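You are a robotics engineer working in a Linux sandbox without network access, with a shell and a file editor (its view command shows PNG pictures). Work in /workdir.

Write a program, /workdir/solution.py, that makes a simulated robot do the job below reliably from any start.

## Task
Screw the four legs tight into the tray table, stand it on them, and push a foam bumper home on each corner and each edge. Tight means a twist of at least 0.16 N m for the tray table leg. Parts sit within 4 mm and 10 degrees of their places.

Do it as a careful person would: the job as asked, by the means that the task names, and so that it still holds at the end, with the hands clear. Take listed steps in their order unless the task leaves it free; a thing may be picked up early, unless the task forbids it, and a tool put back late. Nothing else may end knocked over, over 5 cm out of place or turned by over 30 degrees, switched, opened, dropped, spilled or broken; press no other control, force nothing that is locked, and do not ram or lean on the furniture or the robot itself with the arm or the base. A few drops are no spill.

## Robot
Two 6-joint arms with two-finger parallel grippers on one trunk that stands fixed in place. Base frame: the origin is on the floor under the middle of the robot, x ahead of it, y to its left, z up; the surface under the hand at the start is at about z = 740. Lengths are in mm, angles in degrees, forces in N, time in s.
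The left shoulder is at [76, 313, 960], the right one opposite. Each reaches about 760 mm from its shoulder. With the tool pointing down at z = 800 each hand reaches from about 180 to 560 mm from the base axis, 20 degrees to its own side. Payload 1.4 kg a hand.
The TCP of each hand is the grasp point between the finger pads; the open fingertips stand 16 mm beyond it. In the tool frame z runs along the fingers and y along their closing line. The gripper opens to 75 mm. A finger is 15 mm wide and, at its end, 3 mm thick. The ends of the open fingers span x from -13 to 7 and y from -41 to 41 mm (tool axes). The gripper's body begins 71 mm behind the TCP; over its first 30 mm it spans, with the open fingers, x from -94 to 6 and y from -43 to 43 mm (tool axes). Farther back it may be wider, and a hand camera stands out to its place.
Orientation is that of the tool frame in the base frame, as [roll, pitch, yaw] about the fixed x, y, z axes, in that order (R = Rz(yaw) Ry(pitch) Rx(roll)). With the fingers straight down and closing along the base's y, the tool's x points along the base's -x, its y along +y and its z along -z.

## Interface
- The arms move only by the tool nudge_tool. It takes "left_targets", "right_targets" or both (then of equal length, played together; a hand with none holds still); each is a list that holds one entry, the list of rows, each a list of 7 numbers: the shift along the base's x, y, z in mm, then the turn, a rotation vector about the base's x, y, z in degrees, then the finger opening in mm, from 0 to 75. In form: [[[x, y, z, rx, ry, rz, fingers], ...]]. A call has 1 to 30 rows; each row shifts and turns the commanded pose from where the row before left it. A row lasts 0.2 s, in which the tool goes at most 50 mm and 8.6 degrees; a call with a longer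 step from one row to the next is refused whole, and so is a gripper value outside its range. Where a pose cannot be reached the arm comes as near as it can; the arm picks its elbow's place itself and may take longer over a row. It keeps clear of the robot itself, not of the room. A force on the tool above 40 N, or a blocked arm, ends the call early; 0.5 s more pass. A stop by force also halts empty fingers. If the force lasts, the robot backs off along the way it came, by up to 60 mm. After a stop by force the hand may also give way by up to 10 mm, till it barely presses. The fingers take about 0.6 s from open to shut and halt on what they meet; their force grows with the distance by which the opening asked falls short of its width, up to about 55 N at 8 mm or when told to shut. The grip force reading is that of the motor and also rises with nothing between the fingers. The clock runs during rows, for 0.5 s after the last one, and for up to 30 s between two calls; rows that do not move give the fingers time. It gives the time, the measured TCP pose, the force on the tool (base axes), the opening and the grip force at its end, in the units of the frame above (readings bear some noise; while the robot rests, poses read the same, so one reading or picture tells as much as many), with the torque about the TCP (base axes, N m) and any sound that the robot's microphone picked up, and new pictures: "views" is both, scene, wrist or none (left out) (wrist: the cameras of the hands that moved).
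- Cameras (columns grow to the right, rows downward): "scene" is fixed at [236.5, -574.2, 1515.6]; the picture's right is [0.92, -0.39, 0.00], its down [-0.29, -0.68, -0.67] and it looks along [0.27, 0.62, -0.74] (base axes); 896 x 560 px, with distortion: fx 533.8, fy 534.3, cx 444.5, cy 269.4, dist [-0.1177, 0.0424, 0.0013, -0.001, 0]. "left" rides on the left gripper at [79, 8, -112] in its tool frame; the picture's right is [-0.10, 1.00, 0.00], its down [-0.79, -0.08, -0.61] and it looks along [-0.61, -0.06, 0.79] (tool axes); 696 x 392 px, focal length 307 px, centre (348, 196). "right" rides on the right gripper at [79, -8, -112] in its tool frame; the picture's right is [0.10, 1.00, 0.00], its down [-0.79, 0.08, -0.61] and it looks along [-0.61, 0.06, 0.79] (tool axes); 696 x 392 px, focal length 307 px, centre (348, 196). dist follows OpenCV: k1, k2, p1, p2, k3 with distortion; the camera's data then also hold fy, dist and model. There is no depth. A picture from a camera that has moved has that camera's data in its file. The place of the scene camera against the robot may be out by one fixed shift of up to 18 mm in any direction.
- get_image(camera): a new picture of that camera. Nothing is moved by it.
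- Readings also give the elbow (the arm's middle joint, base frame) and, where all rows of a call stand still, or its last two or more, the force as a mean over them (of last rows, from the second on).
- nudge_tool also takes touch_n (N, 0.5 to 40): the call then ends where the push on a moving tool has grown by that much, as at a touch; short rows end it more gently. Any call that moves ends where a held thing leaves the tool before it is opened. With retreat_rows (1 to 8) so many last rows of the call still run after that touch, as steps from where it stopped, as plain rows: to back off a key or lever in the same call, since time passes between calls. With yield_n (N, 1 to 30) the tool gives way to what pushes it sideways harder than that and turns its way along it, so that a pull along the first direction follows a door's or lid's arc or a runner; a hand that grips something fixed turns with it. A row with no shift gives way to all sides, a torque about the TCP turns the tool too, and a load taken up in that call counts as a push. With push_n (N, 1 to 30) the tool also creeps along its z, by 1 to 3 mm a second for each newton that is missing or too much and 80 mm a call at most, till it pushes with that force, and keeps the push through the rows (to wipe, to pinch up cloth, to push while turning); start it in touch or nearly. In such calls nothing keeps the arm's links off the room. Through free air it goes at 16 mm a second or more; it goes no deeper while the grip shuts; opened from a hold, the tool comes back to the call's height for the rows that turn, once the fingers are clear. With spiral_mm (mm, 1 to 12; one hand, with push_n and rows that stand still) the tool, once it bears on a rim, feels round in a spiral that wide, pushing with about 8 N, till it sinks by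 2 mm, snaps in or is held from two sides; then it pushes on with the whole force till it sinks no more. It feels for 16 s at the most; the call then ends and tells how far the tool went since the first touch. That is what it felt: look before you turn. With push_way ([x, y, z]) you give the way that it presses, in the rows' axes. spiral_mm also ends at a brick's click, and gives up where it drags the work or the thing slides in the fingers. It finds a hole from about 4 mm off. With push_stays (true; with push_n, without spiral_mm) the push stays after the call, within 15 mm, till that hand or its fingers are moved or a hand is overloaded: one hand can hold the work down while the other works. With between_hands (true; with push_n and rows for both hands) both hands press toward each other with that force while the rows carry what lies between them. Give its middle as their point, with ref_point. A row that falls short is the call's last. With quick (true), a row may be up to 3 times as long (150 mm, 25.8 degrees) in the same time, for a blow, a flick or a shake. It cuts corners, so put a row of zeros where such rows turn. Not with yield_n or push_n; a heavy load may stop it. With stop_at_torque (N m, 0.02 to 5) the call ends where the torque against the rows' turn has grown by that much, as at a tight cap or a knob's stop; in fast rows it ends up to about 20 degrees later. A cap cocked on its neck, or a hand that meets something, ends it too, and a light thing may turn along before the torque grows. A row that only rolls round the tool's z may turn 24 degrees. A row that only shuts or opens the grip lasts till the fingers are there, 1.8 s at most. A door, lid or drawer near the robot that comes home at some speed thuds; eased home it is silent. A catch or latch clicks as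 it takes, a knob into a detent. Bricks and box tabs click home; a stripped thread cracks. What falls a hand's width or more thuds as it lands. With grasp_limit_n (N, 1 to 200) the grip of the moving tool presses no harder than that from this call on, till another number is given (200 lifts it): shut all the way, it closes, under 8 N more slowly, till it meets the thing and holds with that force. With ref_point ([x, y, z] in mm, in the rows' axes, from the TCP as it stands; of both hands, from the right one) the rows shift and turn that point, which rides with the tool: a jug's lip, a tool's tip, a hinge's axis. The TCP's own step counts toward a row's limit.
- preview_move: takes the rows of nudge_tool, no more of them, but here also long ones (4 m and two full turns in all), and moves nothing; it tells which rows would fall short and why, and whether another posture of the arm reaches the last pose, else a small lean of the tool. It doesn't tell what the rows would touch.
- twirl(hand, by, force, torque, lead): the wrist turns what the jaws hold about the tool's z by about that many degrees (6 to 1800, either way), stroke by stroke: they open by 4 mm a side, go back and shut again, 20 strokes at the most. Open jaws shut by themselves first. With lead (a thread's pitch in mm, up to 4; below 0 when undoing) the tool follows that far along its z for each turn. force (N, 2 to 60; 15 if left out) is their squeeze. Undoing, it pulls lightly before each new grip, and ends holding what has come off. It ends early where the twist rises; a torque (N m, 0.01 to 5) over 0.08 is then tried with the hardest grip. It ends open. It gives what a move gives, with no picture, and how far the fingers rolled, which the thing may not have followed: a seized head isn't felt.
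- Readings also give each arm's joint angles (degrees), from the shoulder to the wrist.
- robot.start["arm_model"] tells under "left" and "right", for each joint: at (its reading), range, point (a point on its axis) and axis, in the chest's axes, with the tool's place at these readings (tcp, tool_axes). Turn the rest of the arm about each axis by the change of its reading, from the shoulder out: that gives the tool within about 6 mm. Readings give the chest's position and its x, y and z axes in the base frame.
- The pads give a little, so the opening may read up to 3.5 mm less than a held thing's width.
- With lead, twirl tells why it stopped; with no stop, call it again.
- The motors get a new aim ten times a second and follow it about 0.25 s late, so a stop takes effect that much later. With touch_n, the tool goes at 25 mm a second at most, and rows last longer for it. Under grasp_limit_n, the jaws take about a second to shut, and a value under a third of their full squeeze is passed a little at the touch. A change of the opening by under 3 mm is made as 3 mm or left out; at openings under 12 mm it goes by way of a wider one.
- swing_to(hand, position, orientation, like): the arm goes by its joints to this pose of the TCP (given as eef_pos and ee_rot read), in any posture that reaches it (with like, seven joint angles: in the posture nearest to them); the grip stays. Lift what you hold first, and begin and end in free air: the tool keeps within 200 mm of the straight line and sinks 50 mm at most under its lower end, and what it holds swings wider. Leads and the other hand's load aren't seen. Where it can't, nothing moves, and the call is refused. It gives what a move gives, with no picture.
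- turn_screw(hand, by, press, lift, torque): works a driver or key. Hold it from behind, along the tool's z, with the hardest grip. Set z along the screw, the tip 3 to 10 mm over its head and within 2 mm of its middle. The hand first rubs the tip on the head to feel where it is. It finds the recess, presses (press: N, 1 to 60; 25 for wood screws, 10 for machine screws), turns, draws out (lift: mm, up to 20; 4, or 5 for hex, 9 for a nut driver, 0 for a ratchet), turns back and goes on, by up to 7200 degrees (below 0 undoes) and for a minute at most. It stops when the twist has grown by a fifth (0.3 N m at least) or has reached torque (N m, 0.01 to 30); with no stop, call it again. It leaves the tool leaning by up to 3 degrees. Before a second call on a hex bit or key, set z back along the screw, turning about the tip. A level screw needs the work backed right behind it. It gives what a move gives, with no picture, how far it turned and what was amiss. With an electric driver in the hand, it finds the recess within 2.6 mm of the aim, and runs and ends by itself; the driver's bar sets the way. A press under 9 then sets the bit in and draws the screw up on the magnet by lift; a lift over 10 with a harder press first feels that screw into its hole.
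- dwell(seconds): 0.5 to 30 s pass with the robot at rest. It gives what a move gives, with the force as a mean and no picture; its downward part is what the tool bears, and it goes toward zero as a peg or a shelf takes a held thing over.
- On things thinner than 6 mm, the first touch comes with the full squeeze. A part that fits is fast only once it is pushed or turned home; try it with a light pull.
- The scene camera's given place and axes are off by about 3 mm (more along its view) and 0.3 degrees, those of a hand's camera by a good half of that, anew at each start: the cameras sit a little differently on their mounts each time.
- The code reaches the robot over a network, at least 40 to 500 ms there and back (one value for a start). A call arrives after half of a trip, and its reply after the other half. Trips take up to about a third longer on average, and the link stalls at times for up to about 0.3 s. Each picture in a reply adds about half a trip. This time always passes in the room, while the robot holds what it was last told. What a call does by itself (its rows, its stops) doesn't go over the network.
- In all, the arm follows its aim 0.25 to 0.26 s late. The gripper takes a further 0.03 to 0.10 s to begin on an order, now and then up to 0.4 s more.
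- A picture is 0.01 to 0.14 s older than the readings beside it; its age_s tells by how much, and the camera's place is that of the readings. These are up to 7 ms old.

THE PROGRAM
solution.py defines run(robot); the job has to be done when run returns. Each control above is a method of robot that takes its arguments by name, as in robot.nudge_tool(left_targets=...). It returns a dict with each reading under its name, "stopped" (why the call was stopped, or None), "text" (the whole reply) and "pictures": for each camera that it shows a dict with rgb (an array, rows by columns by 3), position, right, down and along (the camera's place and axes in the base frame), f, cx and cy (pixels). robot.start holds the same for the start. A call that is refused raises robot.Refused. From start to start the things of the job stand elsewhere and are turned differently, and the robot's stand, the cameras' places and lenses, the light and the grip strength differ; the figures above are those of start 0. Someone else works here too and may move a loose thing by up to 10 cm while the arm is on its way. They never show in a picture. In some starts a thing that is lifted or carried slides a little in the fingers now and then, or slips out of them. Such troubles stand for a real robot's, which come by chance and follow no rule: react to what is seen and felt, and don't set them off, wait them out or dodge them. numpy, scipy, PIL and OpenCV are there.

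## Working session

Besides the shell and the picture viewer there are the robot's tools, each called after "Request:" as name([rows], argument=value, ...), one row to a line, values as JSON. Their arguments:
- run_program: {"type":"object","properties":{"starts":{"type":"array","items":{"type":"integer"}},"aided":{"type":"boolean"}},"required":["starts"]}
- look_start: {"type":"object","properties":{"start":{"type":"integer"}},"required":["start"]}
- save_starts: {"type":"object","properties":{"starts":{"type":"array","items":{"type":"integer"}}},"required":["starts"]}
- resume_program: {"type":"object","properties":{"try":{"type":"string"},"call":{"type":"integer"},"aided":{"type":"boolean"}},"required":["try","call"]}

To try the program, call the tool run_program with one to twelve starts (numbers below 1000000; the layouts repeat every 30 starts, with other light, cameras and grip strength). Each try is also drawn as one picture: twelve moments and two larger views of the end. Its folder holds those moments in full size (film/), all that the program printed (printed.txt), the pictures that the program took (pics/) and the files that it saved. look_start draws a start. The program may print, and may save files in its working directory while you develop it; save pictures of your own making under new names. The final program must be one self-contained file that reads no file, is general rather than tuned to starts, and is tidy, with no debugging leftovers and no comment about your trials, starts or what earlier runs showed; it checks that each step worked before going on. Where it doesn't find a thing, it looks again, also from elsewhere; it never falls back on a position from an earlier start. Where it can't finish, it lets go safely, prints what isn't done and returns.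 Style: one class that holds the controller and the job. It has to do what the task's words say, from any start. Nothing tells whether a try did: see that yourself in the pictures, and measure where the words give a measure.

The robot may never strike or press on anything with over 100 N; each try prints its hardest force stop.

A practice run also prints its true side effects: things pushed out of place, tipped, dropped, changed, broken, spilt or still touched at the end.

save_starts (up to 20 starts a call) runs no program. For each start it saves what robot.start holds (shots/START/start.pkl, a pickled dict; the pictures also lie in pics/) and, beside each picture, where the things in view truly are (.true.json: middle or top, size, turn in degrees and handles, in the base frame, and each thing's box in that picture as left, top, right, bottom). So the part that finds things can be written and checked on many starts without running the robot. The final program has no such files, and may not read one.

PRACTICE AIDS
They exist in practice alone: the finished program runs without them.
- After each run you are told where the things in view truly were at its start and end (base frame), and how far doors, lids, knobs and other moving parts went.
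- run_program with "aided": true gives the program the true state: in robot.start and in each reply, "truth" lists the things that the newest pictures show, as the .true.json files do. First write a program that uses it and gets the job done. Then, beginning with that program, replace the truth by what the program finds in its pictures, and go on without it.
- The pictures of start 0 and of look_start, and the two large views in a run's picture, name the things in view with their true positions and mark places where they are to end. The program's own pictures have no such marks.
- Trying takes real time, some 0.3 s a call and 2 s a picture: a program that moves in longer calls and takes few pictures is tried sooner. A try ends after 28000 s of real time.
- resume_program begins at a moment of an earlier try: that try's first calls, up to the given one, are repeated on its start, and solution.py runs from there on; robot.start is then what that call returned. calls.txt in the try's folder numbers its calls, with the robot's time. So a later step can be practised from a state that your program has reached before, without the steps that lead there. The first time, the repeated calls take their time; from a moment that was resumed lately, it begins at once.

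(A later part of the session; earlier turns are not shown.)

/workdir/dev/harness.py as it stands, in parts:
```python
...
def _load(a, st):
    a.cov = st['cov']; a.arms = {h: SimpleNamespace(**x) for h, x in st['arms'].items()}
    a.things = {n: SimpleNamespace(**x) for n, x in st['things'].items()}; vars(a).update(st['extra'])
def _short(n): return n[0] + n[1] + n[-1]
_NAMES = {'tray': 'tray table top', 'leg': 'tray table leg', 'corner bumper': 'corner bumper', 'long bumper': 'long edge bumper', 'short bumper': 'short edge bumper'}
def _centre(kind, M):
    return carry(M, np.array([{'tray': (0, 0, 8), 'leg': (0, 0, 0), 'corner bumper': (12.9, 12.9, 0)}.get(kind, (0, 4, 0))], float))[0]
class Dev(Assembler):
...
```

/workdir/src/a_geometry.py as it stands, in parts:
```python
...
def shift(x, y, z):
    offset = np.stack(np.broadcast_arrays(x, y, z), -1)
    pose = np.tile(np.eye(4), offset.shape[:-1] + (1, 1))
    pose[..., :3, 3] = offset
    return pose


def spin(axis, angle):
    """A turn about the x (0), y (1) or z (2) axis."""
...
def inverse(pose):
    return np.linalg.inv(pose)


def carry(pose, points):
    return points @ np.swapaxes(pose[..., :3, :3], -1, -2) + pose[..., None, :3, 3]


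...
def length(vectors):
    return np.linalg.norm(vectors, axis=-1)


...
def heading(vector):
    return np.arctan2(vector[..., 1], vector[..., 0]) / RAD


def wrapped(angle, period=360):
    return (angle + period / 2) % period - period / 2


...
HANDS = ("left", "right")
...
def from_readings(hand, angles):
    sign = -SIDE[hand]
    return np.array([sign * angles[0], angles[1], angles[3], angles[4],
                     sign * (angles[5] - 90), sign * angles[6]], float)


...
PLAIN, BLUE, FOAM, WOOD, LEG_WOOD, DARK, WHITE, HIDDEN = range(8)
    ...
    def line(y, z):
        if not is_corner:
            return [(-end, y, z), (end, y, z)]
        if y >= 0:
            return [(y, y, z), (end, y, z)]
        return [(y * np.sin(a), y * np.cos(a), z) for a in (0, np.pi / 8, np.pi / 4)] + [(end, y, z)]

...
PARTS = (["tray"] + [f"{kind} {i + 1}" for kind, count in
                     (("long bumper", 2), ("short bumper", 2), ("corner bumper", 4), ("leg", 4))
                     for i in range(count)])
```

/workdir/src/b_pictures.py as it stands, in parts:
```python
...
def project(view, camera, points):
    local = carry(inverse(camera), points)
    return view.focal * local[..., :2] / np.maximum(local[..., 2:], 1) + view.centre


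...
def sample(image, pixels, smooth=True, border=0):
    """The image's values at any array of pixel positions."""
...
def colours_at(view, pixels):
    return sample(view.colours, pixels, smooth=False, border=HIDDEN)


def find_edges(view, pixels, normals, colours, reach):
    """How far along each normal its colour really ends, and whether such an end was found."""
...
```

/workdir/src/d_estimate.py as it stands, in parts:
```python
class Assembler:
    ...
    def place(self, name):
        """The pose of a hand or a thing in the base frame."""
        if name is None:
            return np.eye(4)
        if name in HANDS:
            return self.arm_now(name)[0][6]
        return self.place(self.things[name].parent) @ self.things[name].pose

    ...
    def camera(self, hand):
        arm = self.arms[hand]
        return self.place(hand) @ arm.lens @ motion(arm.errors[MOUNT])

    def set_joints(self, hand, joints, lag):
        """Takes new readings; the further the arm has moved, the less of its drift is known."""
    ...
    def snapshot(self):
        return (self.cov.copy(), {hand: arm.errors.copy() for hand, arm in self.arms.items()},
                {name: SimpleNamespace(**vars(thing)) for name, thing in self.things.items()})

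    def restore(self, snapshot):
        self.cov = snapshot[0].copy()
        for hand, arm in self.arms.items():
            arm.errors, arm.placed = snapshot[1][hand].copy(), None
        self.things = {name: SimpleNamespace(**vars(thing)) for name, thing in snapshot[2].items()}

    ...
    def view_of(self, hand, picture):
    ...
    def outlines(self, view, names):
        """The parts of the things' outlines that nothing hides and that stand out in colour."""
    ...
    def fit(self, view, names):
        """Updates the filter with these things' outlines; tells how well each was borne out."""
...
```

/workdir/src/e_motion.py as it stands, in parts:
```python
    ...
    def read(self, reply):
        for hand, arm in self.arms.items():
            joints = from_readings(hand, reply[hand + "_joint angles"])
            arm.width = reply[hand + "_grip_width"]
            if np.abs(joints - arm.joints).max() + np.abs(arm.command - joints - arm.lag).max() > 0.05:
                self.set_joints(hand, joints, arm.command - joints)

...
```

```bash
cd /workdir; ls runs runs/007_start22 runs/007_start22/pics | head -60; cat runs/007_start22/log.txt; cat dev/t1.py; python3 - <<'E'
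import pickle
d=pickle.load(open('/workdir/runs/007_start22/trace.pkl','rb'))
print(d['start'].keys())
for c in d['calls']: print(c['n'],c['call'][0],c['time'],list(c['pictures']), len(c.get('truth') or []))
print(d['calls'][-1]['truth'])
E
```

```text
runs:
002_start1
004_start0
005_start16
005_start22
006_start16
006_start22
007_start0
007_start1
007_start12
007_start14
007_start16
007_start17
007_start19
007_start22
007_start25
007_start5
007_start8
007_start9

runs/007_start22:
calls.txt
film
film.png
log.txt
pics
printed.txt
solution.py
trace.pkl

runs/007_start22/pics:
000_left.json
000_left.png
000_right.json
000_right.png
000_scene.json
000_scene.png
004_left.json
004_left.png
004_right.json
004_right.png
008_left.json
008_left.png
008_right.json
008_right.png
011_left.json
011_left.png
011_right.json
011_right.png
014_left.json
014_left.png
014_right.json
014_right.png
017_left.json
017_left.png
017_right.json
017_right.png
018_left.json
018_left.png
020_right.json
[12 32]   search board True [356.5  12.8 746. ] [0. 0. 1.] 0.0
[12 32]   search leaflet True [712.6 102.2 740. ] [0. 0. 1.] 2.0
[12 32]   search tray True [356.7  12.9 752.1] [-0. -0.  1.] 90.0
[12 32]   search long bumper 1 True [ 358.5 -274.5  762.2] [-0. -0. -1.] -180.0
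[12 32]   search long bumper 2 True [ 358.4 -212.1  761.8] [-0.  0. -1.] -180.0
[12 32]   search short bumper 1 True [ 439.3 -336.5  761.9] [ 0. -0.  1.] 0.0
[12 32]   search short bumper 2 True [ 279.5 -337.3  762.3] [-0. -0. -1.] -180.0
[12 32]   search corner bumper 1 True [331.4 234.  762.5] [-0.  0.  1.] 91.0
[12 32]   search corner bumper 2 True [331.3 333.5 762.6] [0. 0. 1.] 91.0
[12 32]   search corner bumper 3 True [242.4 233.8 762.2] [-0. -0.  1.] 90.0
[12 32]   search corner bumper 4 True [241.3 333.1 762.8] [-0.  0.  1.] 90.0
[12 32]   search leg 1 True [464.5 379.4 762. ] [-1.   0.1 -0. ] -94.0
[12 32]   search leg 2 True [488.1 288.6 761.8] [-1.  -0.2  0.2] -77.0
[12 32]   search leg 3 True [504.4 205.4 761.5] [-0.  1.  0.] -179.0
[12 32]   search leg 4 True [444.7 218.2 806.6] [ 0. -0.  1.] 23.0
[12 32] MARK surveyed
[13 57]   look left innov 0.7 0.08 
[14 58]   look right innov 0.3 0.11 
[14 58] MARK end
import sys,pickle,json,time,glob
src=''.join(open(f).read() for f in sorted(glob.glob('/workdir/src/[a-e]_*.py')))
exec(src)
np.set_printoptions(precision=2,suppress=True,linewidth=170)
def things_of(s):
    th={}
    for c in('scene','left','right'):
        for t in json.load(open(f'/workdir/shots/{s}/pics/000_{c}.true.json'))['things']: th[t['name'],tuple(t['centre'])]=t
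    return list(th.values())
def seed(a,things):
    n={}
    for t in things:
        c=np.array(t['centre']);k=t['name'];sp=[2,2,.3,.2,.2,2]
        def nm(k): n[k]=n.get(k,0)+1;return f'{k} {n[k]}'
        if 'board' in k: a.put('board',shift(c[0],c[1],746),[.5,.5,0,0,0,.05])
        elif 'top' in k: a.put('tray',shift(c[0],c[1],752)@spin(2,t['yaw']),sp)
        elif 'edge' in k: a.put(nm(k.replace(' edge','')),shift(*c+[0,-4,.3])@spin(2,t['yaw']),[2,2,1,2,.2,2])
        elif 'corner' in k: a.put(nm(k),shift(*c+[13,-12.8,.3])@spin(2,t['yaw']+45),[2,2,1,.3,.3,2])
        elif 'leg' in k:
            if t['tilt']<10: a.put(nm('leg'),shift(*c),[2,2,.3,.2,.2,0])
def overlay(a,view,rgb,sc=2):
    im=cv2.resize(np.clip(rgb[...,::-1]*1.2,0,255).astype(np.uint8),None,fx=sc,fy=sc,interpolation=cv2.INTER_CUBIC)
    cam=a.camera(view.hand)
    for name,(P,n,col,sp) in a.outlines(view,[k for k,t in a.things.items() if not t.lost]).items():
        px=project(view,cam,carry(a.place(name),P));d,f=find_edges(view,px,n,col,np.full(len(P),2.6))
        for u,ok in zip(px,f&(np.abs(d)<1.6)): cv2.circle(im,(int((u[0]+.5)*sc),int((u[1]+.5)*sc)),1,(0,255,0) if ok else (0,0,255),-1)
    return im
if __name__=='__main__':
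  for s in (16,22):
    log=pickle.load(open(f'runs/006_start{s}/log.pkl','rb'))
    a=Assembler(SimpleNamespace(start=log[0]));seed(a,things_of(s));errs=[];t0=time.time();ims=[]
    for i,e in enumerate(log):
        if 'qc' not in e: continue
        for h in HANDS:
            q=from_readings(h,e[h+'_joint angles'])
            if h==e.get('hand'): a.set_joints(h,q,e['qc'][h]-q);a.arms[h].width=e[h+'_grip_width']
        for h,p in e['pictures'].items():
            if h=='scene': continue
            v=a.view_of(h,p);H0=a.place(h);sup=a.fit(v,list(a.things));d=difference(a.place(h),H0);errs.append(d)
            if len(errs)%48<4 or len(errs)%12==0: print(h,d,{k[:4]+k[-1]:(int(x.pixels),round(float(x.share),2),round(float(x.worst),2)) for k,x in sup.items() if x.worst<.75})
            ims.append(overlay(a,v,p['rgb']))
    errs=np.array(errs);print('time/pic',(time.time()-t0)/len(errs),'innov',np.median(np.abs(errs),0)*1.48,np.percentile(np.abs(errs),90,0))
    for h in HANDS: print(a.arms[h].errors.reshape(6,6))
    for k in a.things: print(k,a.place(k)[:3,3],Rotation.from_matrix(a.place(k)[:3,:3]).as_euler('xyz',True))
    cv2.imwrite(f'pics/a{s}.png',np.vstack([ims[8],ims[60]]))
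dict_keys(['stopped', 'text', 'time', 'left_eef_pos', 'left_ee_rot', 'left_ft_force', 'left_ft_torque', 'left_grip_width', 'left_finger_force', 'left_joint angles', 'left_elbow', 'right_eef_pos', 'right_ee_rot', 'right_ft_force', 'right_ft_torque', 'right_grip_width', 'right_finger_force', 'right_joint angles', 'right_elbow', 'chest position', 'chest axes', 'truth', 'pictures', 'arm_model'])
1 swing_to 1.0 [] 15
2 swing_to 2.1 [] 15
3 nudge_tool 4.8 [] 14
4 nudge_tool 5.9 ['right', 'left'] 14
5 nudge_tool 11.4 [] 15
6 nudge_tool 12.5 ['right', 'left'] 15
7 nudge_tool 18.2 [] 13
8 nudge_tool 19.3 ['right', 'left'] 13
9 nudge_tool 25.2 [] 15
10 nudge_tool 26.2 ['right', 'left'] 15
11 nudge_tool 31.1 [] 15
12 nudge_tool 32.2 ['right', 'left'] 14
13 nudge_tool 56.8 ['left'] 14
14 nudge_tool 58.1 ['right'] 14
[{'name': 'tray table top', 'centre': [360.0, 10.0, 760.0], 'size': [330.0, 230.0, 28.0], 'yaw': -90.0, 'tilt': 0, 'foot_top_z': [746.0, 774.0]}, {'name': 'tray table leg', 'centre': [498.0, 287.0, 761.0], 'size': [32.0, 32.0, 130.0], 'yaw': 95.0, 'tilt': 91, 'foot_top_z': [741.0, 782.0]}, {'name': 'tray table leg', 'centre': [468.0, 377.0, 761.0], 'size': [32.0, 32.0, 130.0], 'yaw': -96.0, 'tilt': 91, 'foot_top_z': [742.0, 781.0]}, {'name': 'tray table leg', 'centre': [446.0, 215.0, 811.0], 'size': [32.0, 32.0, 130.0], 'yaw': 16.0, 'tilt': 0, 'foot_top_z': [746.0, 876.0]}, {'name': 'tray table leg', 'centre': [507.0, 191.0, 762.0], 'size': [32.0, 32.0, 130.0], 'yaw': -177.0, 'tilt': 91, 'foot_top_z': [740.0, 784.0]}, {'name': 'corner bumper', 'centre': [321.0, 244.0, 762.0], 'size': [85.0, 33.0, 60.0], 'yaw': 45.0, 'tilt': 90, 'foot_top_z': [746.0, 779.0]}, {'name': 'corner bumper', 'centre': [321.0, 344.0, 762.0], 'size': [85.0, 33.0, 60.0], 'yaw': 45.0, 'tilt': 90, 'foot_top_z':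 [746.0, 779.0]}, {'name': 'corner bumper', 'centre': [231.0, 244.0, 762.0], 'size': [85.0, 33.0, 60.0], 'yaw': 45.0, 'tilt': 90, 'foot_top_z': [746.0, 779.0]}, {'name': 'corner bumper', 'centre': [231.0, 344.0, 762.0], 'size': [85.0, 33.0, 60.0], 'yaw': 45.0, 'tilt': 90, 'foot_top_z': [746.0, 779.0]}, {'name': 'long edge bumper', 'centre': [360.0, -211.0, 762.0], 'size': [226.0, 33.0, 30.0], 'yaw': 0.0, 'tilt': 92, 'foot_top_z': [745.0, 779.0]}, {'name': 'long edge bumper', 'centre': [360.0, -273.0, 762.0], 'size': [226.0, 33.0, 30.0], 'yaw': 0.0, 'tilt': 92, 'foot_top_z': [745.0, 779.0]}, {'name': 'short edge bumper', 'centre': [440.0, -336.0, 762.0], 'size': [126.0, 33.0, 30.0], 'yaw': 0.0, 'tilt': 92, 'foot_top_z': [745.0, 779.0]}, {'name': 'tray table leaflet', 'centre': [710.0, 101.0, 873.0], 'size': [420.0, 193.0, 265.0], 'yaw': -87.0, 'tilt': 0, 'foot_top_z': [740.0, 1005.0]}, {'name': 'work board', 'centre': [360.0, 10.0, 743.0], 'size': [840.0, 350.0, 6.0], 'yaw': -90.0, 'tilt': 0, 'foot_top_z': [740.0, 746.0]}]
```

```bash
cd /workdir; cat > dev/lib.py <<'E'
import sys,pickle,json,time,glob,os
os.chdir('/tmp')
src=''.join(open(f).read() for f in sorted(glob.glob('/workdir/src/[a-y]_*.py')))+open('/workdir/dev/harness.py').read()
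exec(src)
os.chdir('/workdir')
def L(*a): 
    if VERB: print(*a)
VERB=False
def run_of(r): return pickle.load(open(f'/workdir/runs/{r}/trace.pkl','rb'))
def with_pics(r,d):
    files=sorted(glob.glob(f'/workdir/runs/{r}/pics/*_*.png'))
    byhand={h:[f for f in files if f.endswith(h+'.png') and not os.path.basename(f).startswith('000')] for h in HANDS+('scene',)}
    for c in d['calls']:
        for h,p in c['pictures'].items():
            if byhand[h]: p['file']=byhand[h].pop(0)
    return d
def rgb_of(p): return cv2.imread(p['file'])[...,::-1].copy()
class Replay:
    class Refused(Exception): pass
    def __init__(s,r):
        s.d=with_pics(r,run_of(r));s.start=s.d['start'];s.i=0
    def __getattr__(s,name):
        def call(**k):
            c=dict(s.d['calls'][s.i]);s.i+=1
            assert c['call'][0]==name
            c['pictures']={h:dict(p,rgb=rgb_of(p)) for h,p in c['pictures'].items()}
            return c
        return call
def state_at(d,n,pick=None):
    a=Dev.__new__(Dev);a.views=[];a.trace=[];a.marks={};_load(a,pickle.loads(d['marks'][n]));return a
def all_truth(d,upto=10**9):
    T={}
    for c in [d['start']]+[c for c in d['calls'] if c['n']<=upto]:
        for t in c.get('truth') or []: T[t['name'],tuple(np.round(np.array(t['centre'])/8))]=t
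    return list(T.values())
def compare(a,T):
    B=[t for t in T if 'board' in t['name']][0];b=a.place('board');Bt=shift(*B['centre'][:2],746)@spin(2,wrapped(B['yaw']+90,180));out=[]
    for n in PARTS+['leaflet']:
        if n not in a.things or a.things[n].lost: out.append(f'{_short(n)}:MISSING');continue
        k=a.things[n].kind;M=Bt@inverse(b)@a.place(n);c=_centre(k,M)
        if k=='leaflet': c=M[:3,3]+[0,0,133]
        t=min([t for t in T if t['name']==_NAMES.get(k,'tray table leaflet')],key=lambda t:length(c-t['centre']));e=c-t['centre']
        if k=='leg':
            tilt=np.degrees(np.arccos(M[2,2]));ang=wrapped(heading(M[:3,2])-t['yaw']+90) if 10<t['tilt']<170 else 0
            out.append(f"{_short(n)}:{e[0]:.0f},{e[1]:.0f},{e[2]:.0f}/{ang:.0f}/{tilt-t['tilt']:.0f}")
        elif k in('long bumper','short bumper'):
            if length(e)>2.5 or M[1,1]<.99: out.append(f"{_short(n)}:{e.round(0)} slot {M[:3,1].round(1)}")
        elif length(e)>(2.5 if k!='leaflet' else 12): out.append(f"{_short(n)}:{e.round(0)}")
    return ' '.join(out)+f" board {(b[:2,3]-Bt[:2,3]).round(0)}"
def overlay(a,view,rgb,sc=2):
    im=cv2.resize(np.clip(rgb[...,::-1]*1.2,0,255).astype(np.uint8),None,fx=sc,fy=sc,interpolation=cv2.INTER_CUBIC)
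    cam=a.camera(view.hand)
    for name,(P,n,col,sp) in a.outlines(view,[k for k,t in a.things.items() if not t.lost]).items():
        px=project(view,cam,carry(a.place(name),P));d,f=find_edges(view,px,n,col,np.full(len(P),2.6))
        for u,ok in zip(px,f&(np.abs(d)<1.6)): cv2.circle(im,(int((u[0]+.5)*sc),int((u[1]+.5)*sc)),1,(0,255,0) if ok else (0,0,255),-1)
    return im
E
cat > dev/s1.py <<'E'
exec(open('/workdir/dev/lib.py').read())
for r in sorted(glob.glob('runs/007_*')):
    r=r[5:];d=run_of(r);a=state_at(d,12);print(r,compare(a,all_truth(d)))
E
python3 dev/s1.py
```

```text
007_start0 le1:-2,-0,1/1/0 le2:-1,-1,-0/175/2 le3:5,18,-3/173/3 le4:-1,-0,2/169/2 let:[142. -18.  -0.] board [-3.  1.]
007_start1 le1:0,0,-0/90/-1 le2:-0,-1,0/90/1 le3:0,-1,-0/89/-0 le4:1,0,-0/90/-1 board [ 2. -3.]
007_start12 sh2:[ 1.  1. -2.] slot [ 0. -1.  0.] le1:-0,1,-1/-1/-1 le2:-0,0,-0/177/-0 le3:1,-0,-4/176/1 le4:-0,1,1/134/1 let:[145. -32.   0.] board [-2. -1.]
007_start14 le1:0,0,0/177/-1 le2:0,-1,0/-132/1 le3:-0,-1,-0/2/1 le4:-1,-0,1/177/0 board [ 0. -4.]
007_start16 sh2:[ 0.  3. -0.] slot [-0. -1. -0.] le1:-16,-23,-1/-177/-1 le2:-1,-2,0/4/-1 le3:-1,-1,1/-2/-1 le4:-28,1,-12/-54/44 let:[111.  -6.  -0.] board [-5. -2.]
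007_start17 le1:-1,1,1/-2/-3 le2:-1,-0,0/178/1 le3:1,-0,-0/177/4 le4:-0,0,-1/2/-0 let:[ 14. -11.  -0.] board [6. 6.]Traceback (most recent call last):
  File "/workdir/dev/s1.py", line 3, in <module>
    r=r[5:];d=run_of(r);a=state_at(d,12);print(r,compare(a,all_truth(d)))
                                                 ~~~~~~~^^^^^^^^^^^^^^^^
  File "<string>", line 42, in compare
ValueError: min() iterable argument is empty
```

```bash
cd /workdir; python3 - <<'E'
s=open('dev/lib.py').read()
s=s.replace("""        t=min([t for t in T if t['name']==_NAMES.get(k,'tray table leaflet')],key=lambda t:length(c-t['centre']));e=c-t['centre']""","""        TT=[t for t in T if t['name']==_NAMES.get(k,'tray table leaflet')]
        if not TT: continue
        t=min(TT,key=lambda t:length(c-t['centre']));e=c-t['centre']""")
s=s.replace("""/{ang:.0f}/{tilt-t['tilt']:.0f}")""","""/{tilt-t['tilt']:.0f}")""")
open('dev/lib.py','w').write(s)
E
python3 dev/s1.py
cat > dev/s2.py <<'E'
exec(open('/workdir/dev/lib.py').read())
r=sys.argv[1];d=with_pics(r,run_of(r));a=state_at(d,12);ims=[]
for c in d['calls'][:12]:
    for h,p in c['pictures'].items():
        a.set_joints(h,from_readings(h,c[h+'_joint angles']),a.arms[h].lag);a.arms[h].width=0;p['rgb']=rgb_of(p)
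        v=a.view_of(h,p);st=a.snapshot();a.fit(v,[n for n in a.things if n!='leaflet']);ims.append(overlay(a,v,p['rgb'],1));a.restore(st)
cv2.imwrite('pics/o.png',np.vstack([np.hstack(ims[i:i+2][::-1]) for i in range(0,10,2)]))
E
python3 dev/s2.py 007_start0
```

```text
007_start0 le1:-2,-0,1/0 le2:-1,-1,-0/2 le3:5,18,-3/3 le4:-1,-0,2/2 let:[142. -18.  -0.] board [-3.  1.]
007_start1 le1:0,0,-0/-1 le2:-0,-1,0/1 le3:0,-1,-0/-0 le4:1,0,-0/-1 board [ 2. -3.]
007_start12 sh2:[ 1.  1. -2.] slot [ 0. -1.  0.] le1:-0,1,-1/-1 le2:-0,0,-0/-0 le3:1,-0,-4/1 le4:-0,1,1/1 let:[145. -32.   0.] board [-2. -1.]
007_start14 le1:0,0,0/-1 le2:0,-1,0/1 le3:-0,-1,-0/1 le4:-1,-0,1/0 board [ 0. -4.]
007_start16 sh2:[ 0.  3. -0.] slot [-0. -1. -0.] le1:-16,-23,-1/-1 le2:-1,-2,0/-1 le3:-1,-1,1/-1 le4:-28,1,-12/44 let:[111.  -6.  -0.] board [-5. -2.]
007_start17 le1:-1,1,1/-3 le2:-1,-0,0/1 le3:1,-0,-0/4 le4:-0,0,-1/-0 let:[ 14. -11.  -0.] board [6. 6.]
007_start19 le1:1,-0,-1/0 le2:-0,-0,-0/-1 le3:11,-4,-5/-7 le4:1,-0,-1/-1 board [4. 1.]
007_start22 le1:-1,-0,-0/-0 le2:-6,-1,1/-10 le3:-1,12,-1/-2 le4:1,0,-4/1 board [-1.  6.]
007_start25 le1:3,24,-2/-2 le2:-0,-0,0/-1 le3:1,-0,-0/-0 le4:0,-1,-0/-0 let:[11. -7. -0.] board [2. 8.]
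007_start5 le1:-21,36,-0/-1 le2:0,-1,-1/-1 le3:-1,0,-1/2 le4:0,-1,-0/-0 let:[120. -57.  -0.] board [-5. -4.]
007_start8 try:[-109.    5.   -0.] sh2:[0. 2. 1.] slot [ 0. -0. -1.] le1:94,-169,-4/3 le2:0,1,0/0 le3:-19,-212,-5/-19 le4:-0,-1,-0/1 let:[ 15. -14.   0.] board [-2.  1.]
007_start9 sh2:[ 0.  2. -0.] slot [-0. -1.  0.] le1:1,-1,-1/1 le2:0,-0,-0/-1 le3:1,-1,-0/-1 le4:MISSING board [-2.  2.]
```

View /workdir/pics/o.png

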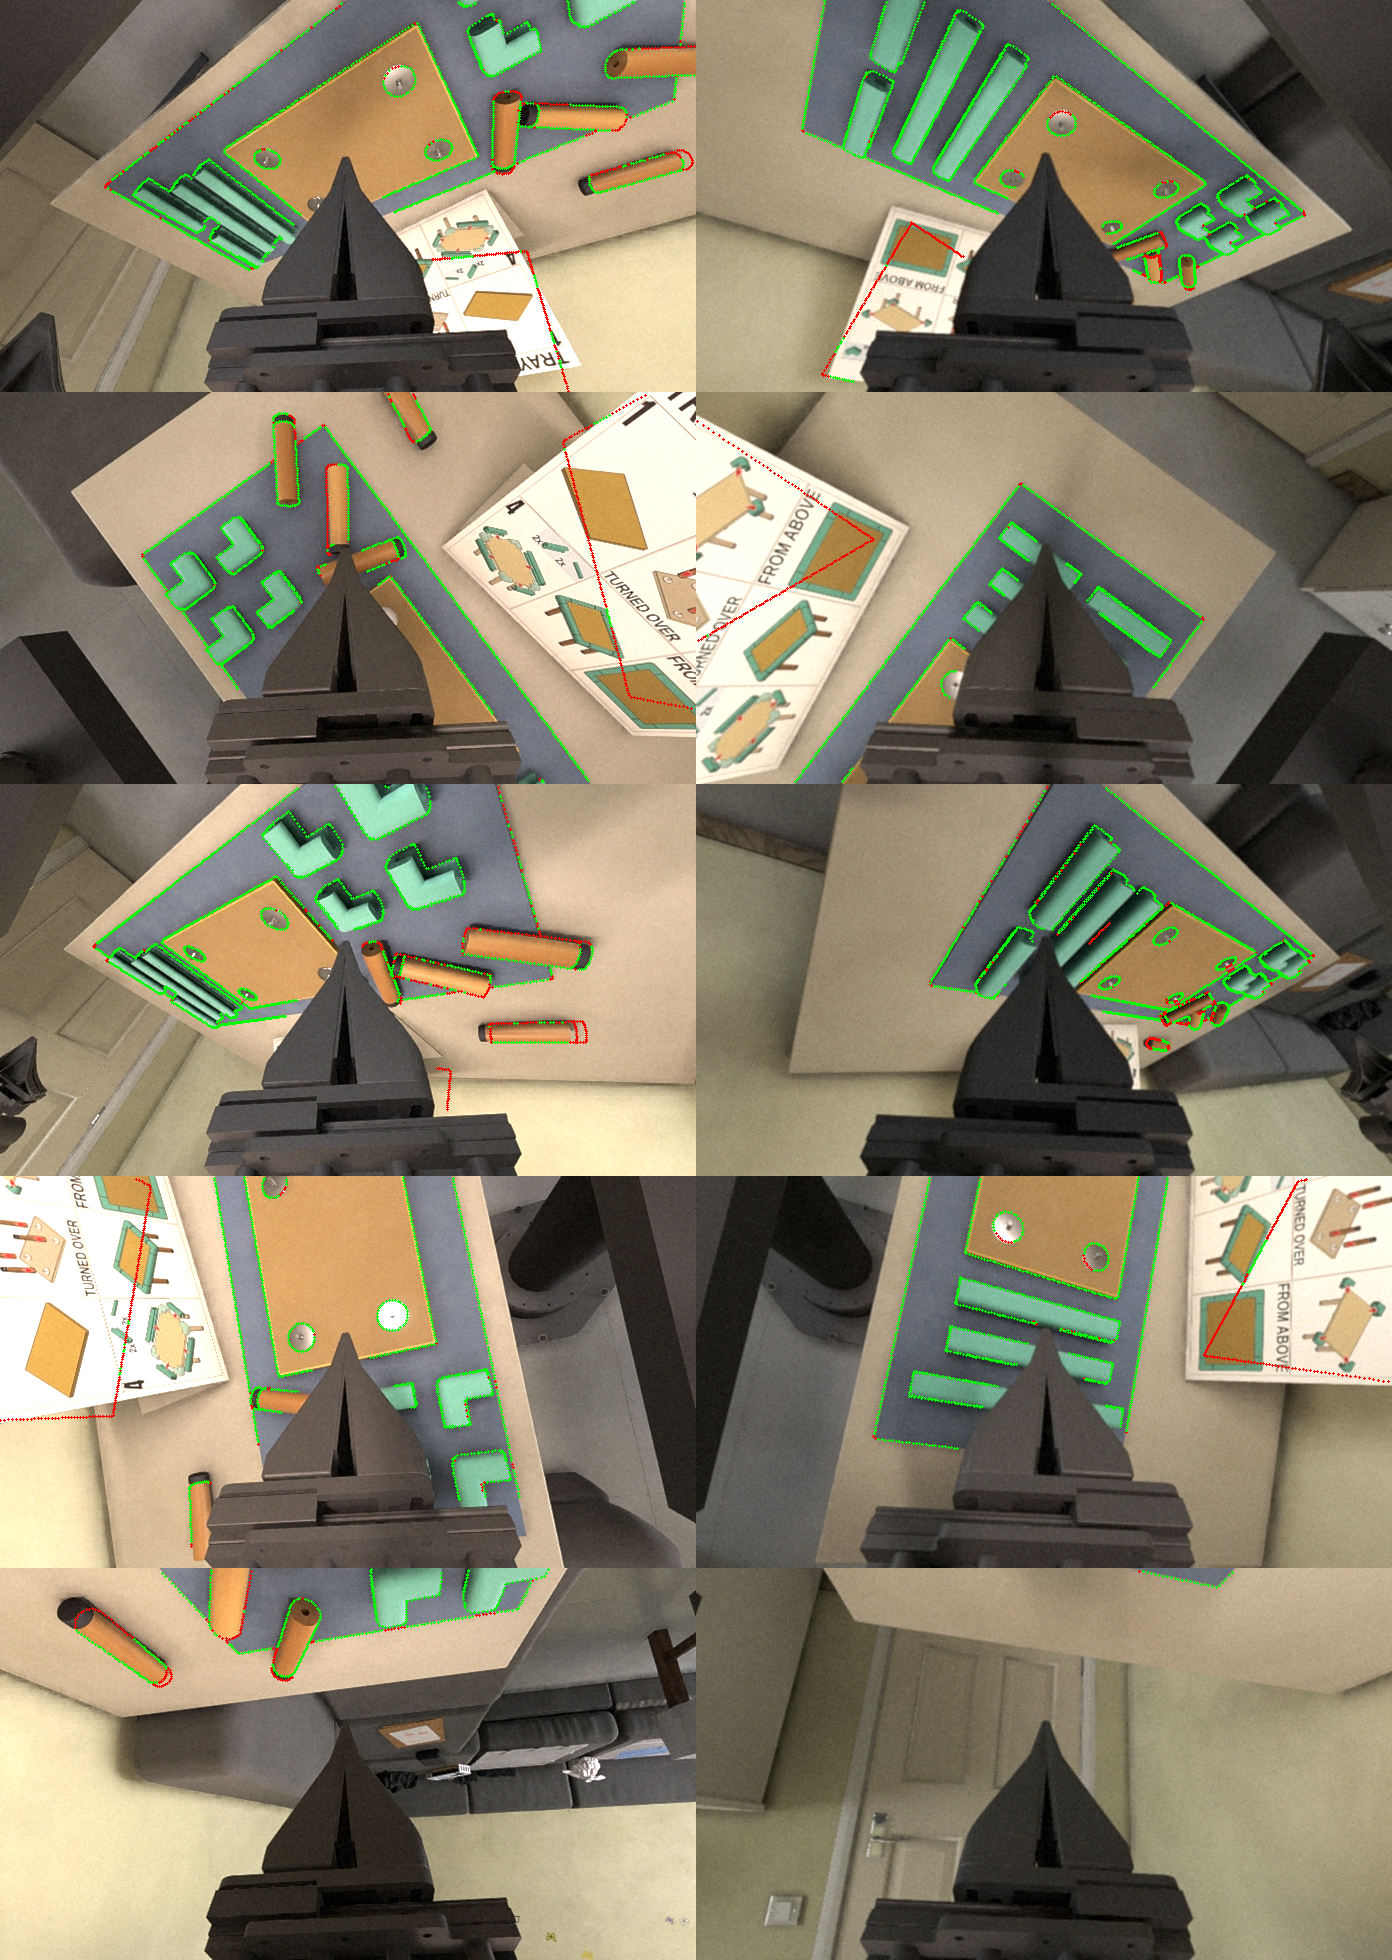

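```bash
cd /workdir; cat > dev/s3.py <<'E'
exec(open('/workdir/dev/lib.py').read())
PAL=np.array([(128,128,128),(160,60,20),(120,255,120),(0,200,255),(0,80,255),(0,0,0),(255,255,255),(80,0,80)],np.uint8)
ims=[]
for r,picks in (('007_start0',(0,2,3,6)),('007_start8',(0,1,3,6)),('007_start9',(0,2,4,8)),('007_start12',(0,2,3,7))):
    d=with_pics(r,run_of(r));a=state_at(d,12);P=[(c,h,c['pictures'][h]) for c in d['calls'][:12] for h in HANDS if h in c['pictures']];row=[];row2=[]
    for i in picks:
        c,h,p=P[i];a.arms[h].width=0;p['rgb']=rgb_of(p);v=a.view_of(h,p)
        row.append(cv2.resize(p['rgb'][...,::-1],None,fx=.6,fy=.6,interpolation=cv2.INTER_AREA));row2.append(cv2.resize(PAL[v.colours],None,fx=.6,fy=.6,interpolation=cv2.INTER_AREA))
    ims+=[np.hstack(row),np.hstack(row2)]
cv2.imwrite('pics/o.png',np.vstack(ims))
E
python3 dev/s3.py
```

```text
(no output)
```

View /workdir/pics/o.png

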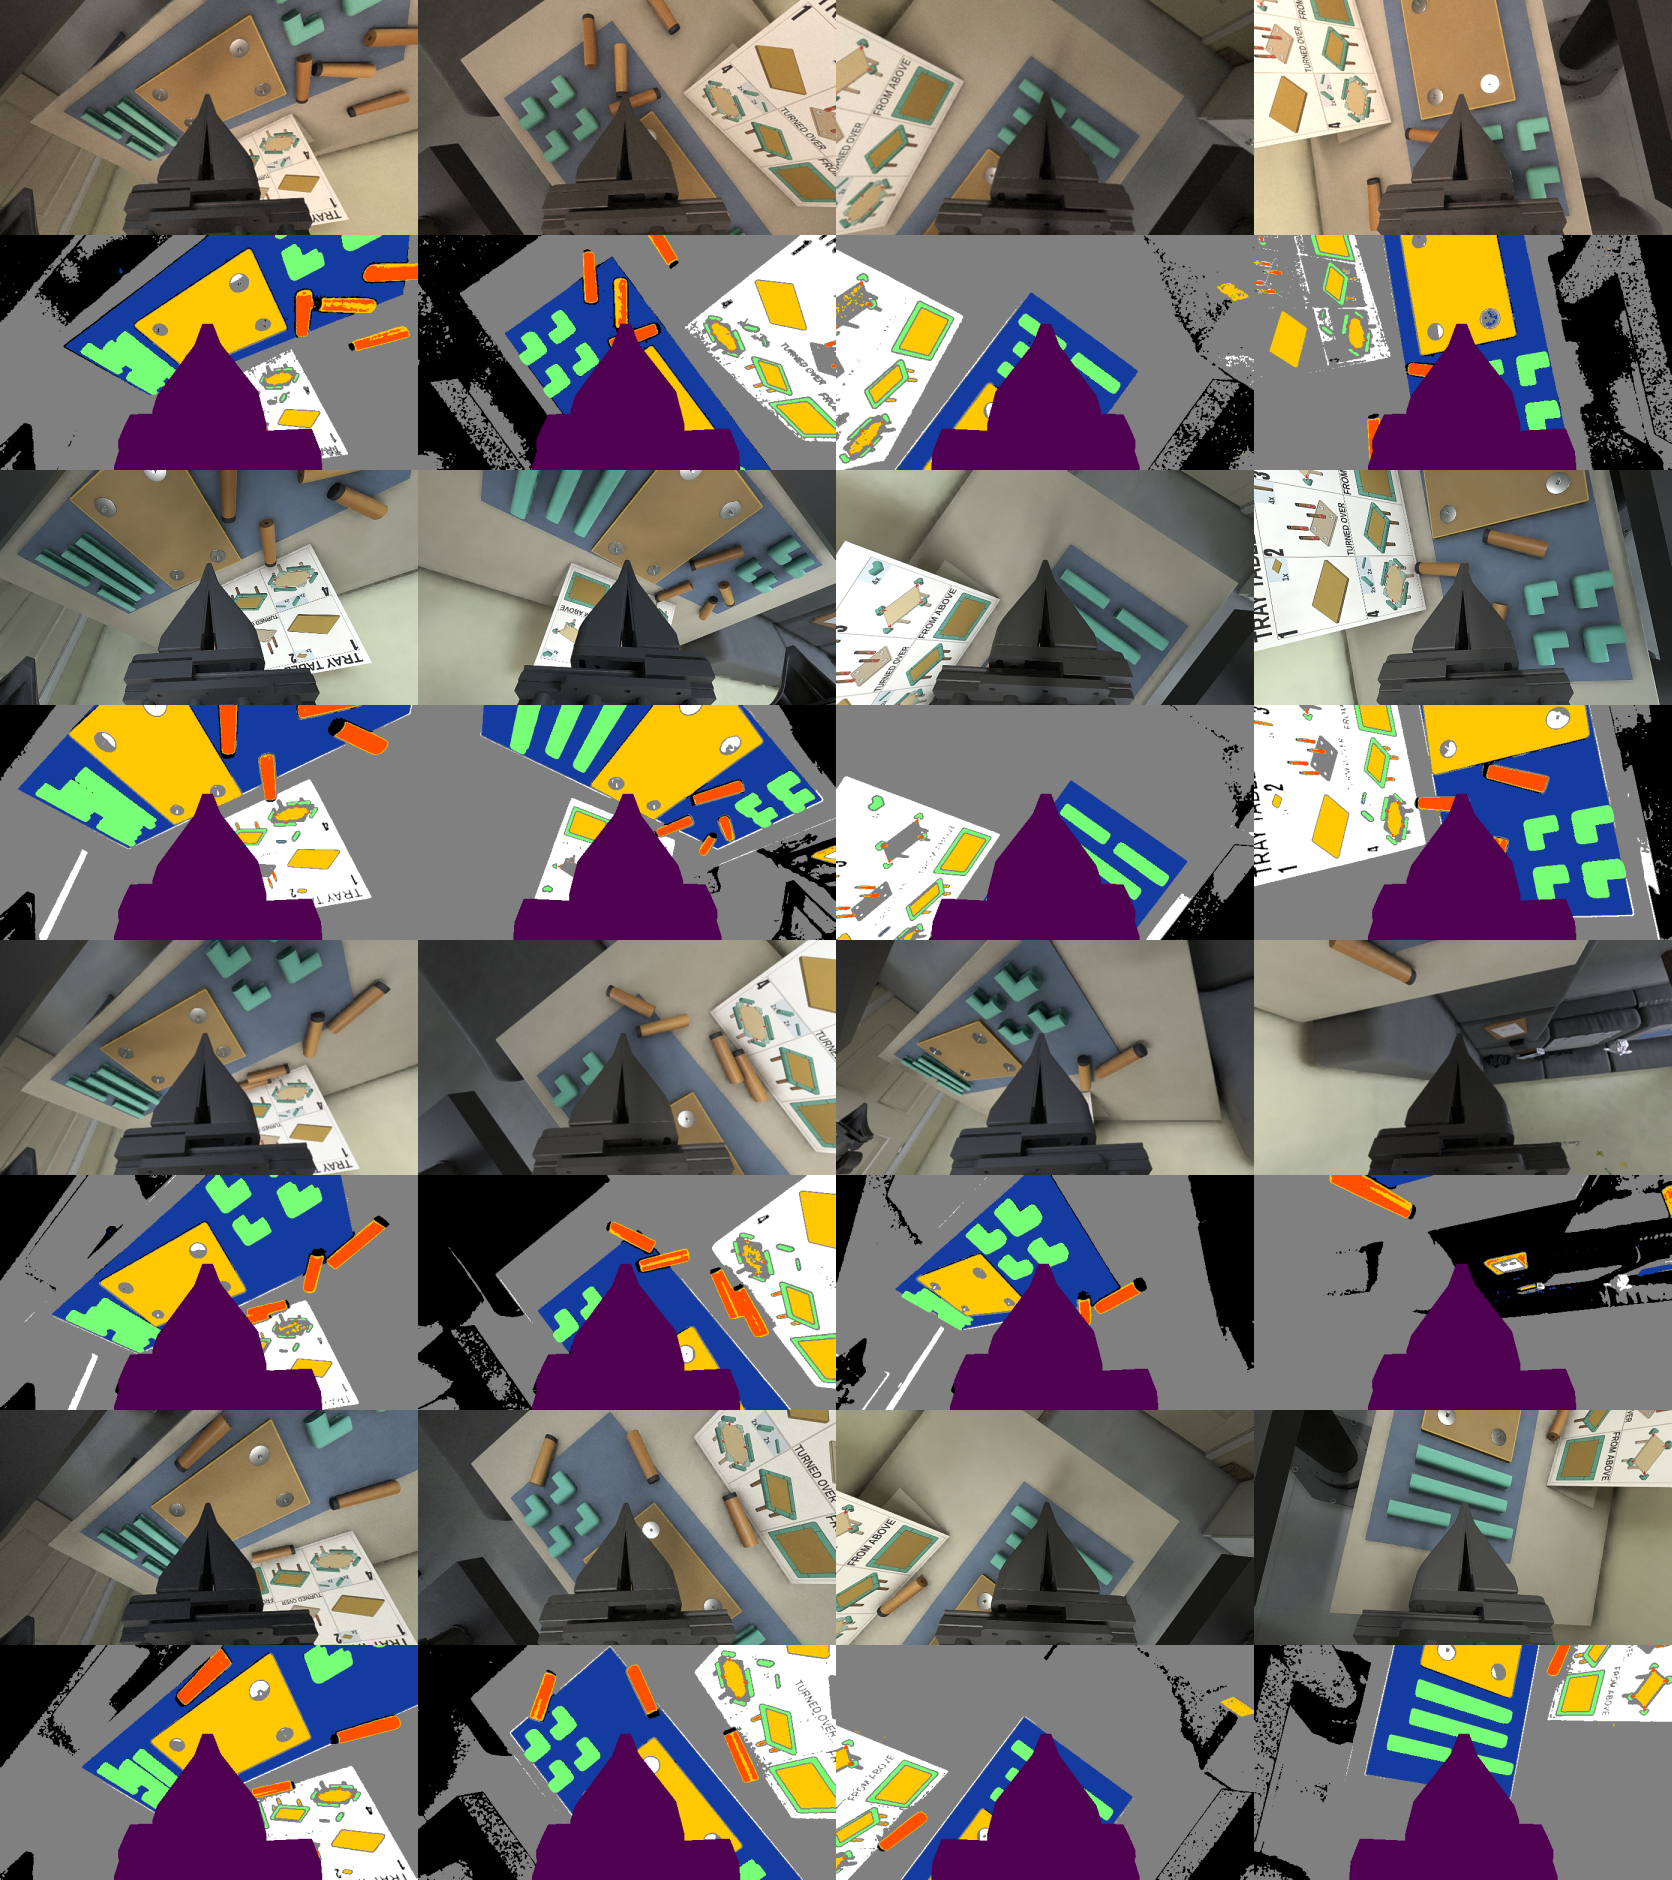

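```bash
cd /workdir; cat > dev/s4.py <<'E'
exec(open('/workdir/dev/lib.py').read())
d=run_of('007_start8')
for c in [d['start']]+d['calls']: print(c.get('n'),[(t['centre'],t['yaw']) for t in c['truth'] if 'top' in t['name']],end='; ')
ims=[]
for r in ('007_start22','007_start1','007_start14'):
    d=with_pics(r,run_of(r));a=state_at(d,12);T=all_truth(d);t=[t for t in T if 'leaflet' in t['name']][0];B=[t for t in T if 'board' in t['name']][0]
    M=a.place('board')@inverse(shift(*B['centre'][:2],746))@shift(*t['centre'][:2],740)@spin(2,wrapped(t['yaw']+90,180))@shift(-96,0,0)@spin(1,19.9)
    vv,uu=np.meshgrid(np.arange(300,-20,-1.),np.arange(230,-230,-1.),indexing='ij');P=carry(M,np.stack([0*uu,uu,vv],-1).reshape(-1,3));acc=[]
    for c in d['calls'][:12]:
        for h,p in c['pictures'].items():
            a.set_joints(h,from_readings(h,c[h+'_joint angles']),a.arms[h].lag);a.arms[h].width=0;p['rgb']=rgb_of(p);v=a.view_of(h,p);a.fit(v,[n for n in a.things if n!='leaflet'])
            px=project(v,a.camera(h),P);im=sample(p['rgb'].astype(np.float32),px);im[colours_at(v,px)==HIDDEN]=np.nan;acc.append(im.reshape(320,460,3))
    ims.append(np.nan_to_num(np.nanmedian(acc,0))[...,::-1])
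im=cv2.resize(np.hstack(ims[:2]),None,fx=2,fy=2)
for u in range(-200,201,50): cv2.line(im,((230-u)*2,0),((230-u)*2,640),(0,0,255),1)
for v in range(0,300,50): cv2.line(im,(0,(300-v)*2),(1840,(300-v)*2),(0,0,255),1)
cv2.imwrite('pics/o.png',im)
E
python3 dev/s4.py 2>&1 | grep -v Warn
```

```text
  ims.append(np.nan_to_num(np.nanmedian(acc,0))[...,::-1])
[ WARN:0@5.802] global loadsave.cpp:1063 imwrite_ Unsupported depth image for selected encoder is fallbacked to CV_8U.
None [([358.0, 12.0, 760.0], 177.0)]; 1 [([358.0, 12.0, 760.0], 177.0)]; 2 [([358.0, 12.0, 760.0], 177.0)]; 3 [([358.0, 12.0, 760.0], 177.0)]; 4 [([358.0, 12.0, 760.0], 177.0)]; 5 [([358.0, 12.0, 760.0], 177.0)]; 6 [([358.0, 12.0, 760.0], 177.0)]; 7 [([358.0, 12.0, 760.0], 177.0)]; 8 [([358.0, 12.0, 760.0], 177.0)]; 9 [([358.0, 12.0, 760.0], 177.0)]; 10 [([358.0, 12.0, 760.0], 177.0)]; 11 [([358.0, 12.0, 760.0], 177.0)]; 12 [([358.0, 12.0, 760.0], 177.0)]; 13 [([358.0, 12.0, 760.0], 177.0)]; 14 [([358.0, 12.0, 760.0], 177.0)]; 
```

View /workdir/pics/o.png

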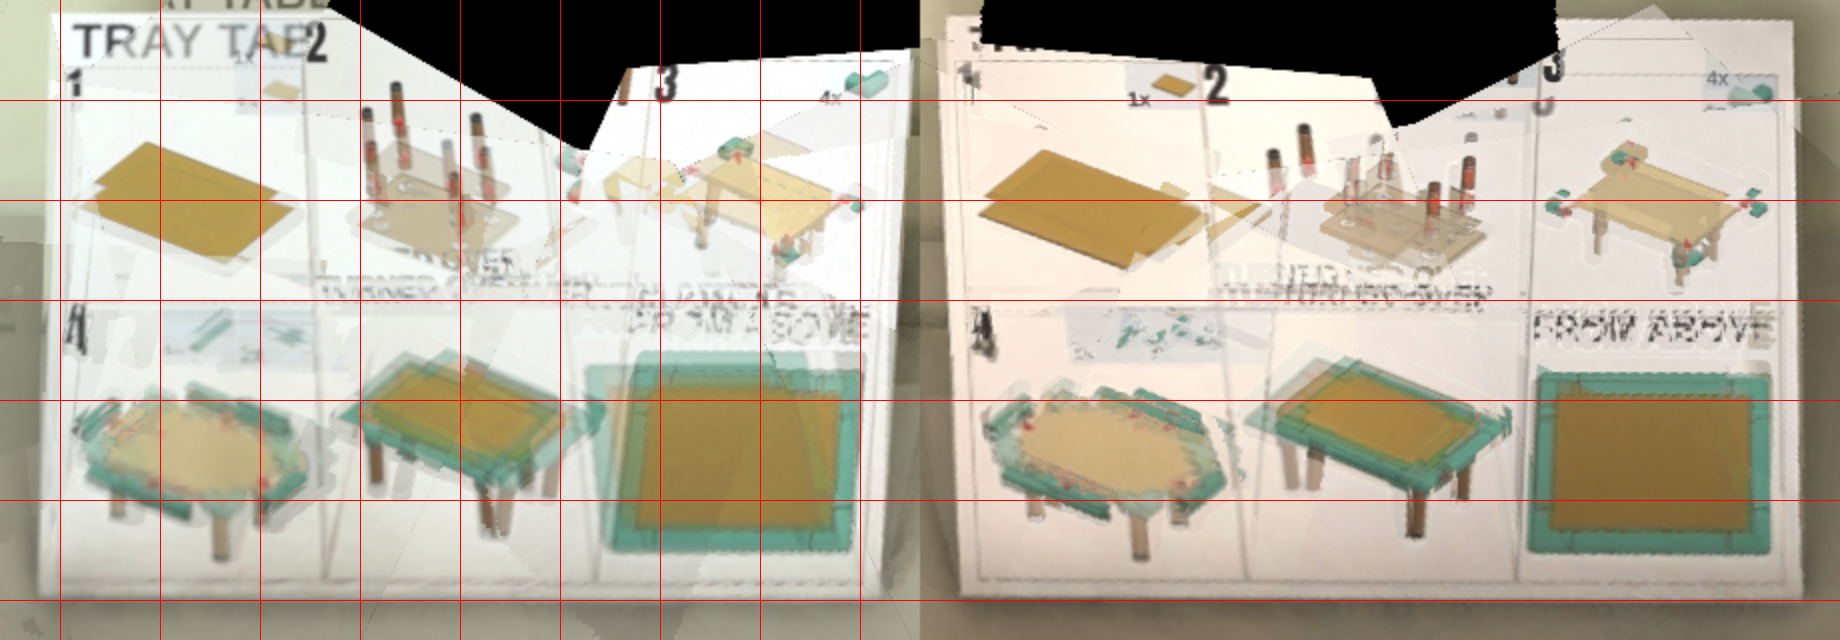

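```bash
cd /workdir; sed -i 's/spin(1,19.9)/spin(1,26.8)/; s/^for c in \[d\[.start.\]\]+d\[.calls.\]: print.*//' dev/s4.py; python3 dev/s4.py >/dev/null 2>&1; cat runs/007_start8/log.txt | cut -c1-150 | head -16;  cat runs/007_start9/log.txt | cut -c1-150 | sed -n 12,15p
```

```text
[12 29]   search board True [362.8  60.  746. ] [0. 0. 1.] -0.0
[12 29]   search leaflet True [703.   65.5 740. ] [0. 0. 1.] -4.0
[12 29]   search tray True [245.6  18.1 751.7] [ 0. -0.  1.] 177.0
[12 29]   search long bumper 1 True [ 357.3 -227.   761.6] [ 0. -0.  1.] -0.0
[12 29]   search long bumper 2 True [ 357.5 -165.4  762. ] [-0.   0.1 -1. ] -180.0
[12 29]   search short bumper 1 True [ 437.5 -289.7  762. ] [0. 0. 1.] 0.0
[12 29]   search short bumper 2 True [ 277.  -285.2  764.7] [ 0. -1.  0.] -180.0
[12 29]   search corner bumper 1 True [331.7 381.  761.9] [ 0. -0.  1.] 90.0
[12 29]   search corner bumper 2 True [242.2 281.2 762.6] [-0.  0.  1.] 90.0
[12 29]   search corner bumper 3 True [331.9 281.2 762.6] [-0.  0.  1.] 90.0
[12 29]   search corner bumper 4 True [242.1 381.7 762. ] [-0. -0.  1.] 90.0
[12 29]   search leg 1 True [437.6   8.5 757.3] [-0.1 -1.  -0.1] -3.0
[12 29]   search leg 2 True [343.4 177.3 762.2] [ 0.9 -0.5 -0. ] 62.0
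[12 29]   search leg 3 True [498.  -15.5 756. ] [-0.2  0.9  0.3] -167.0
[12 29]   search leg 4 True [515.  383.4 761.9] [-0.8 -0.6 -0. ] -54.0
[12 29] MARK surveyed
[12 31]   search leg 1 True [603.3 375.3 761.1] [-0.4  0.9 -0. ] -157.0
[12 31]   search leg 2 True [622.3 275.6 761.2] [-0.9  0.4  0. ] -115.0
[12 31]   search leg 3 True [696.3 115.3 756.6] [ 0.3  1.  -0. ] 163.0
[12 31]   search leg 4 False
```

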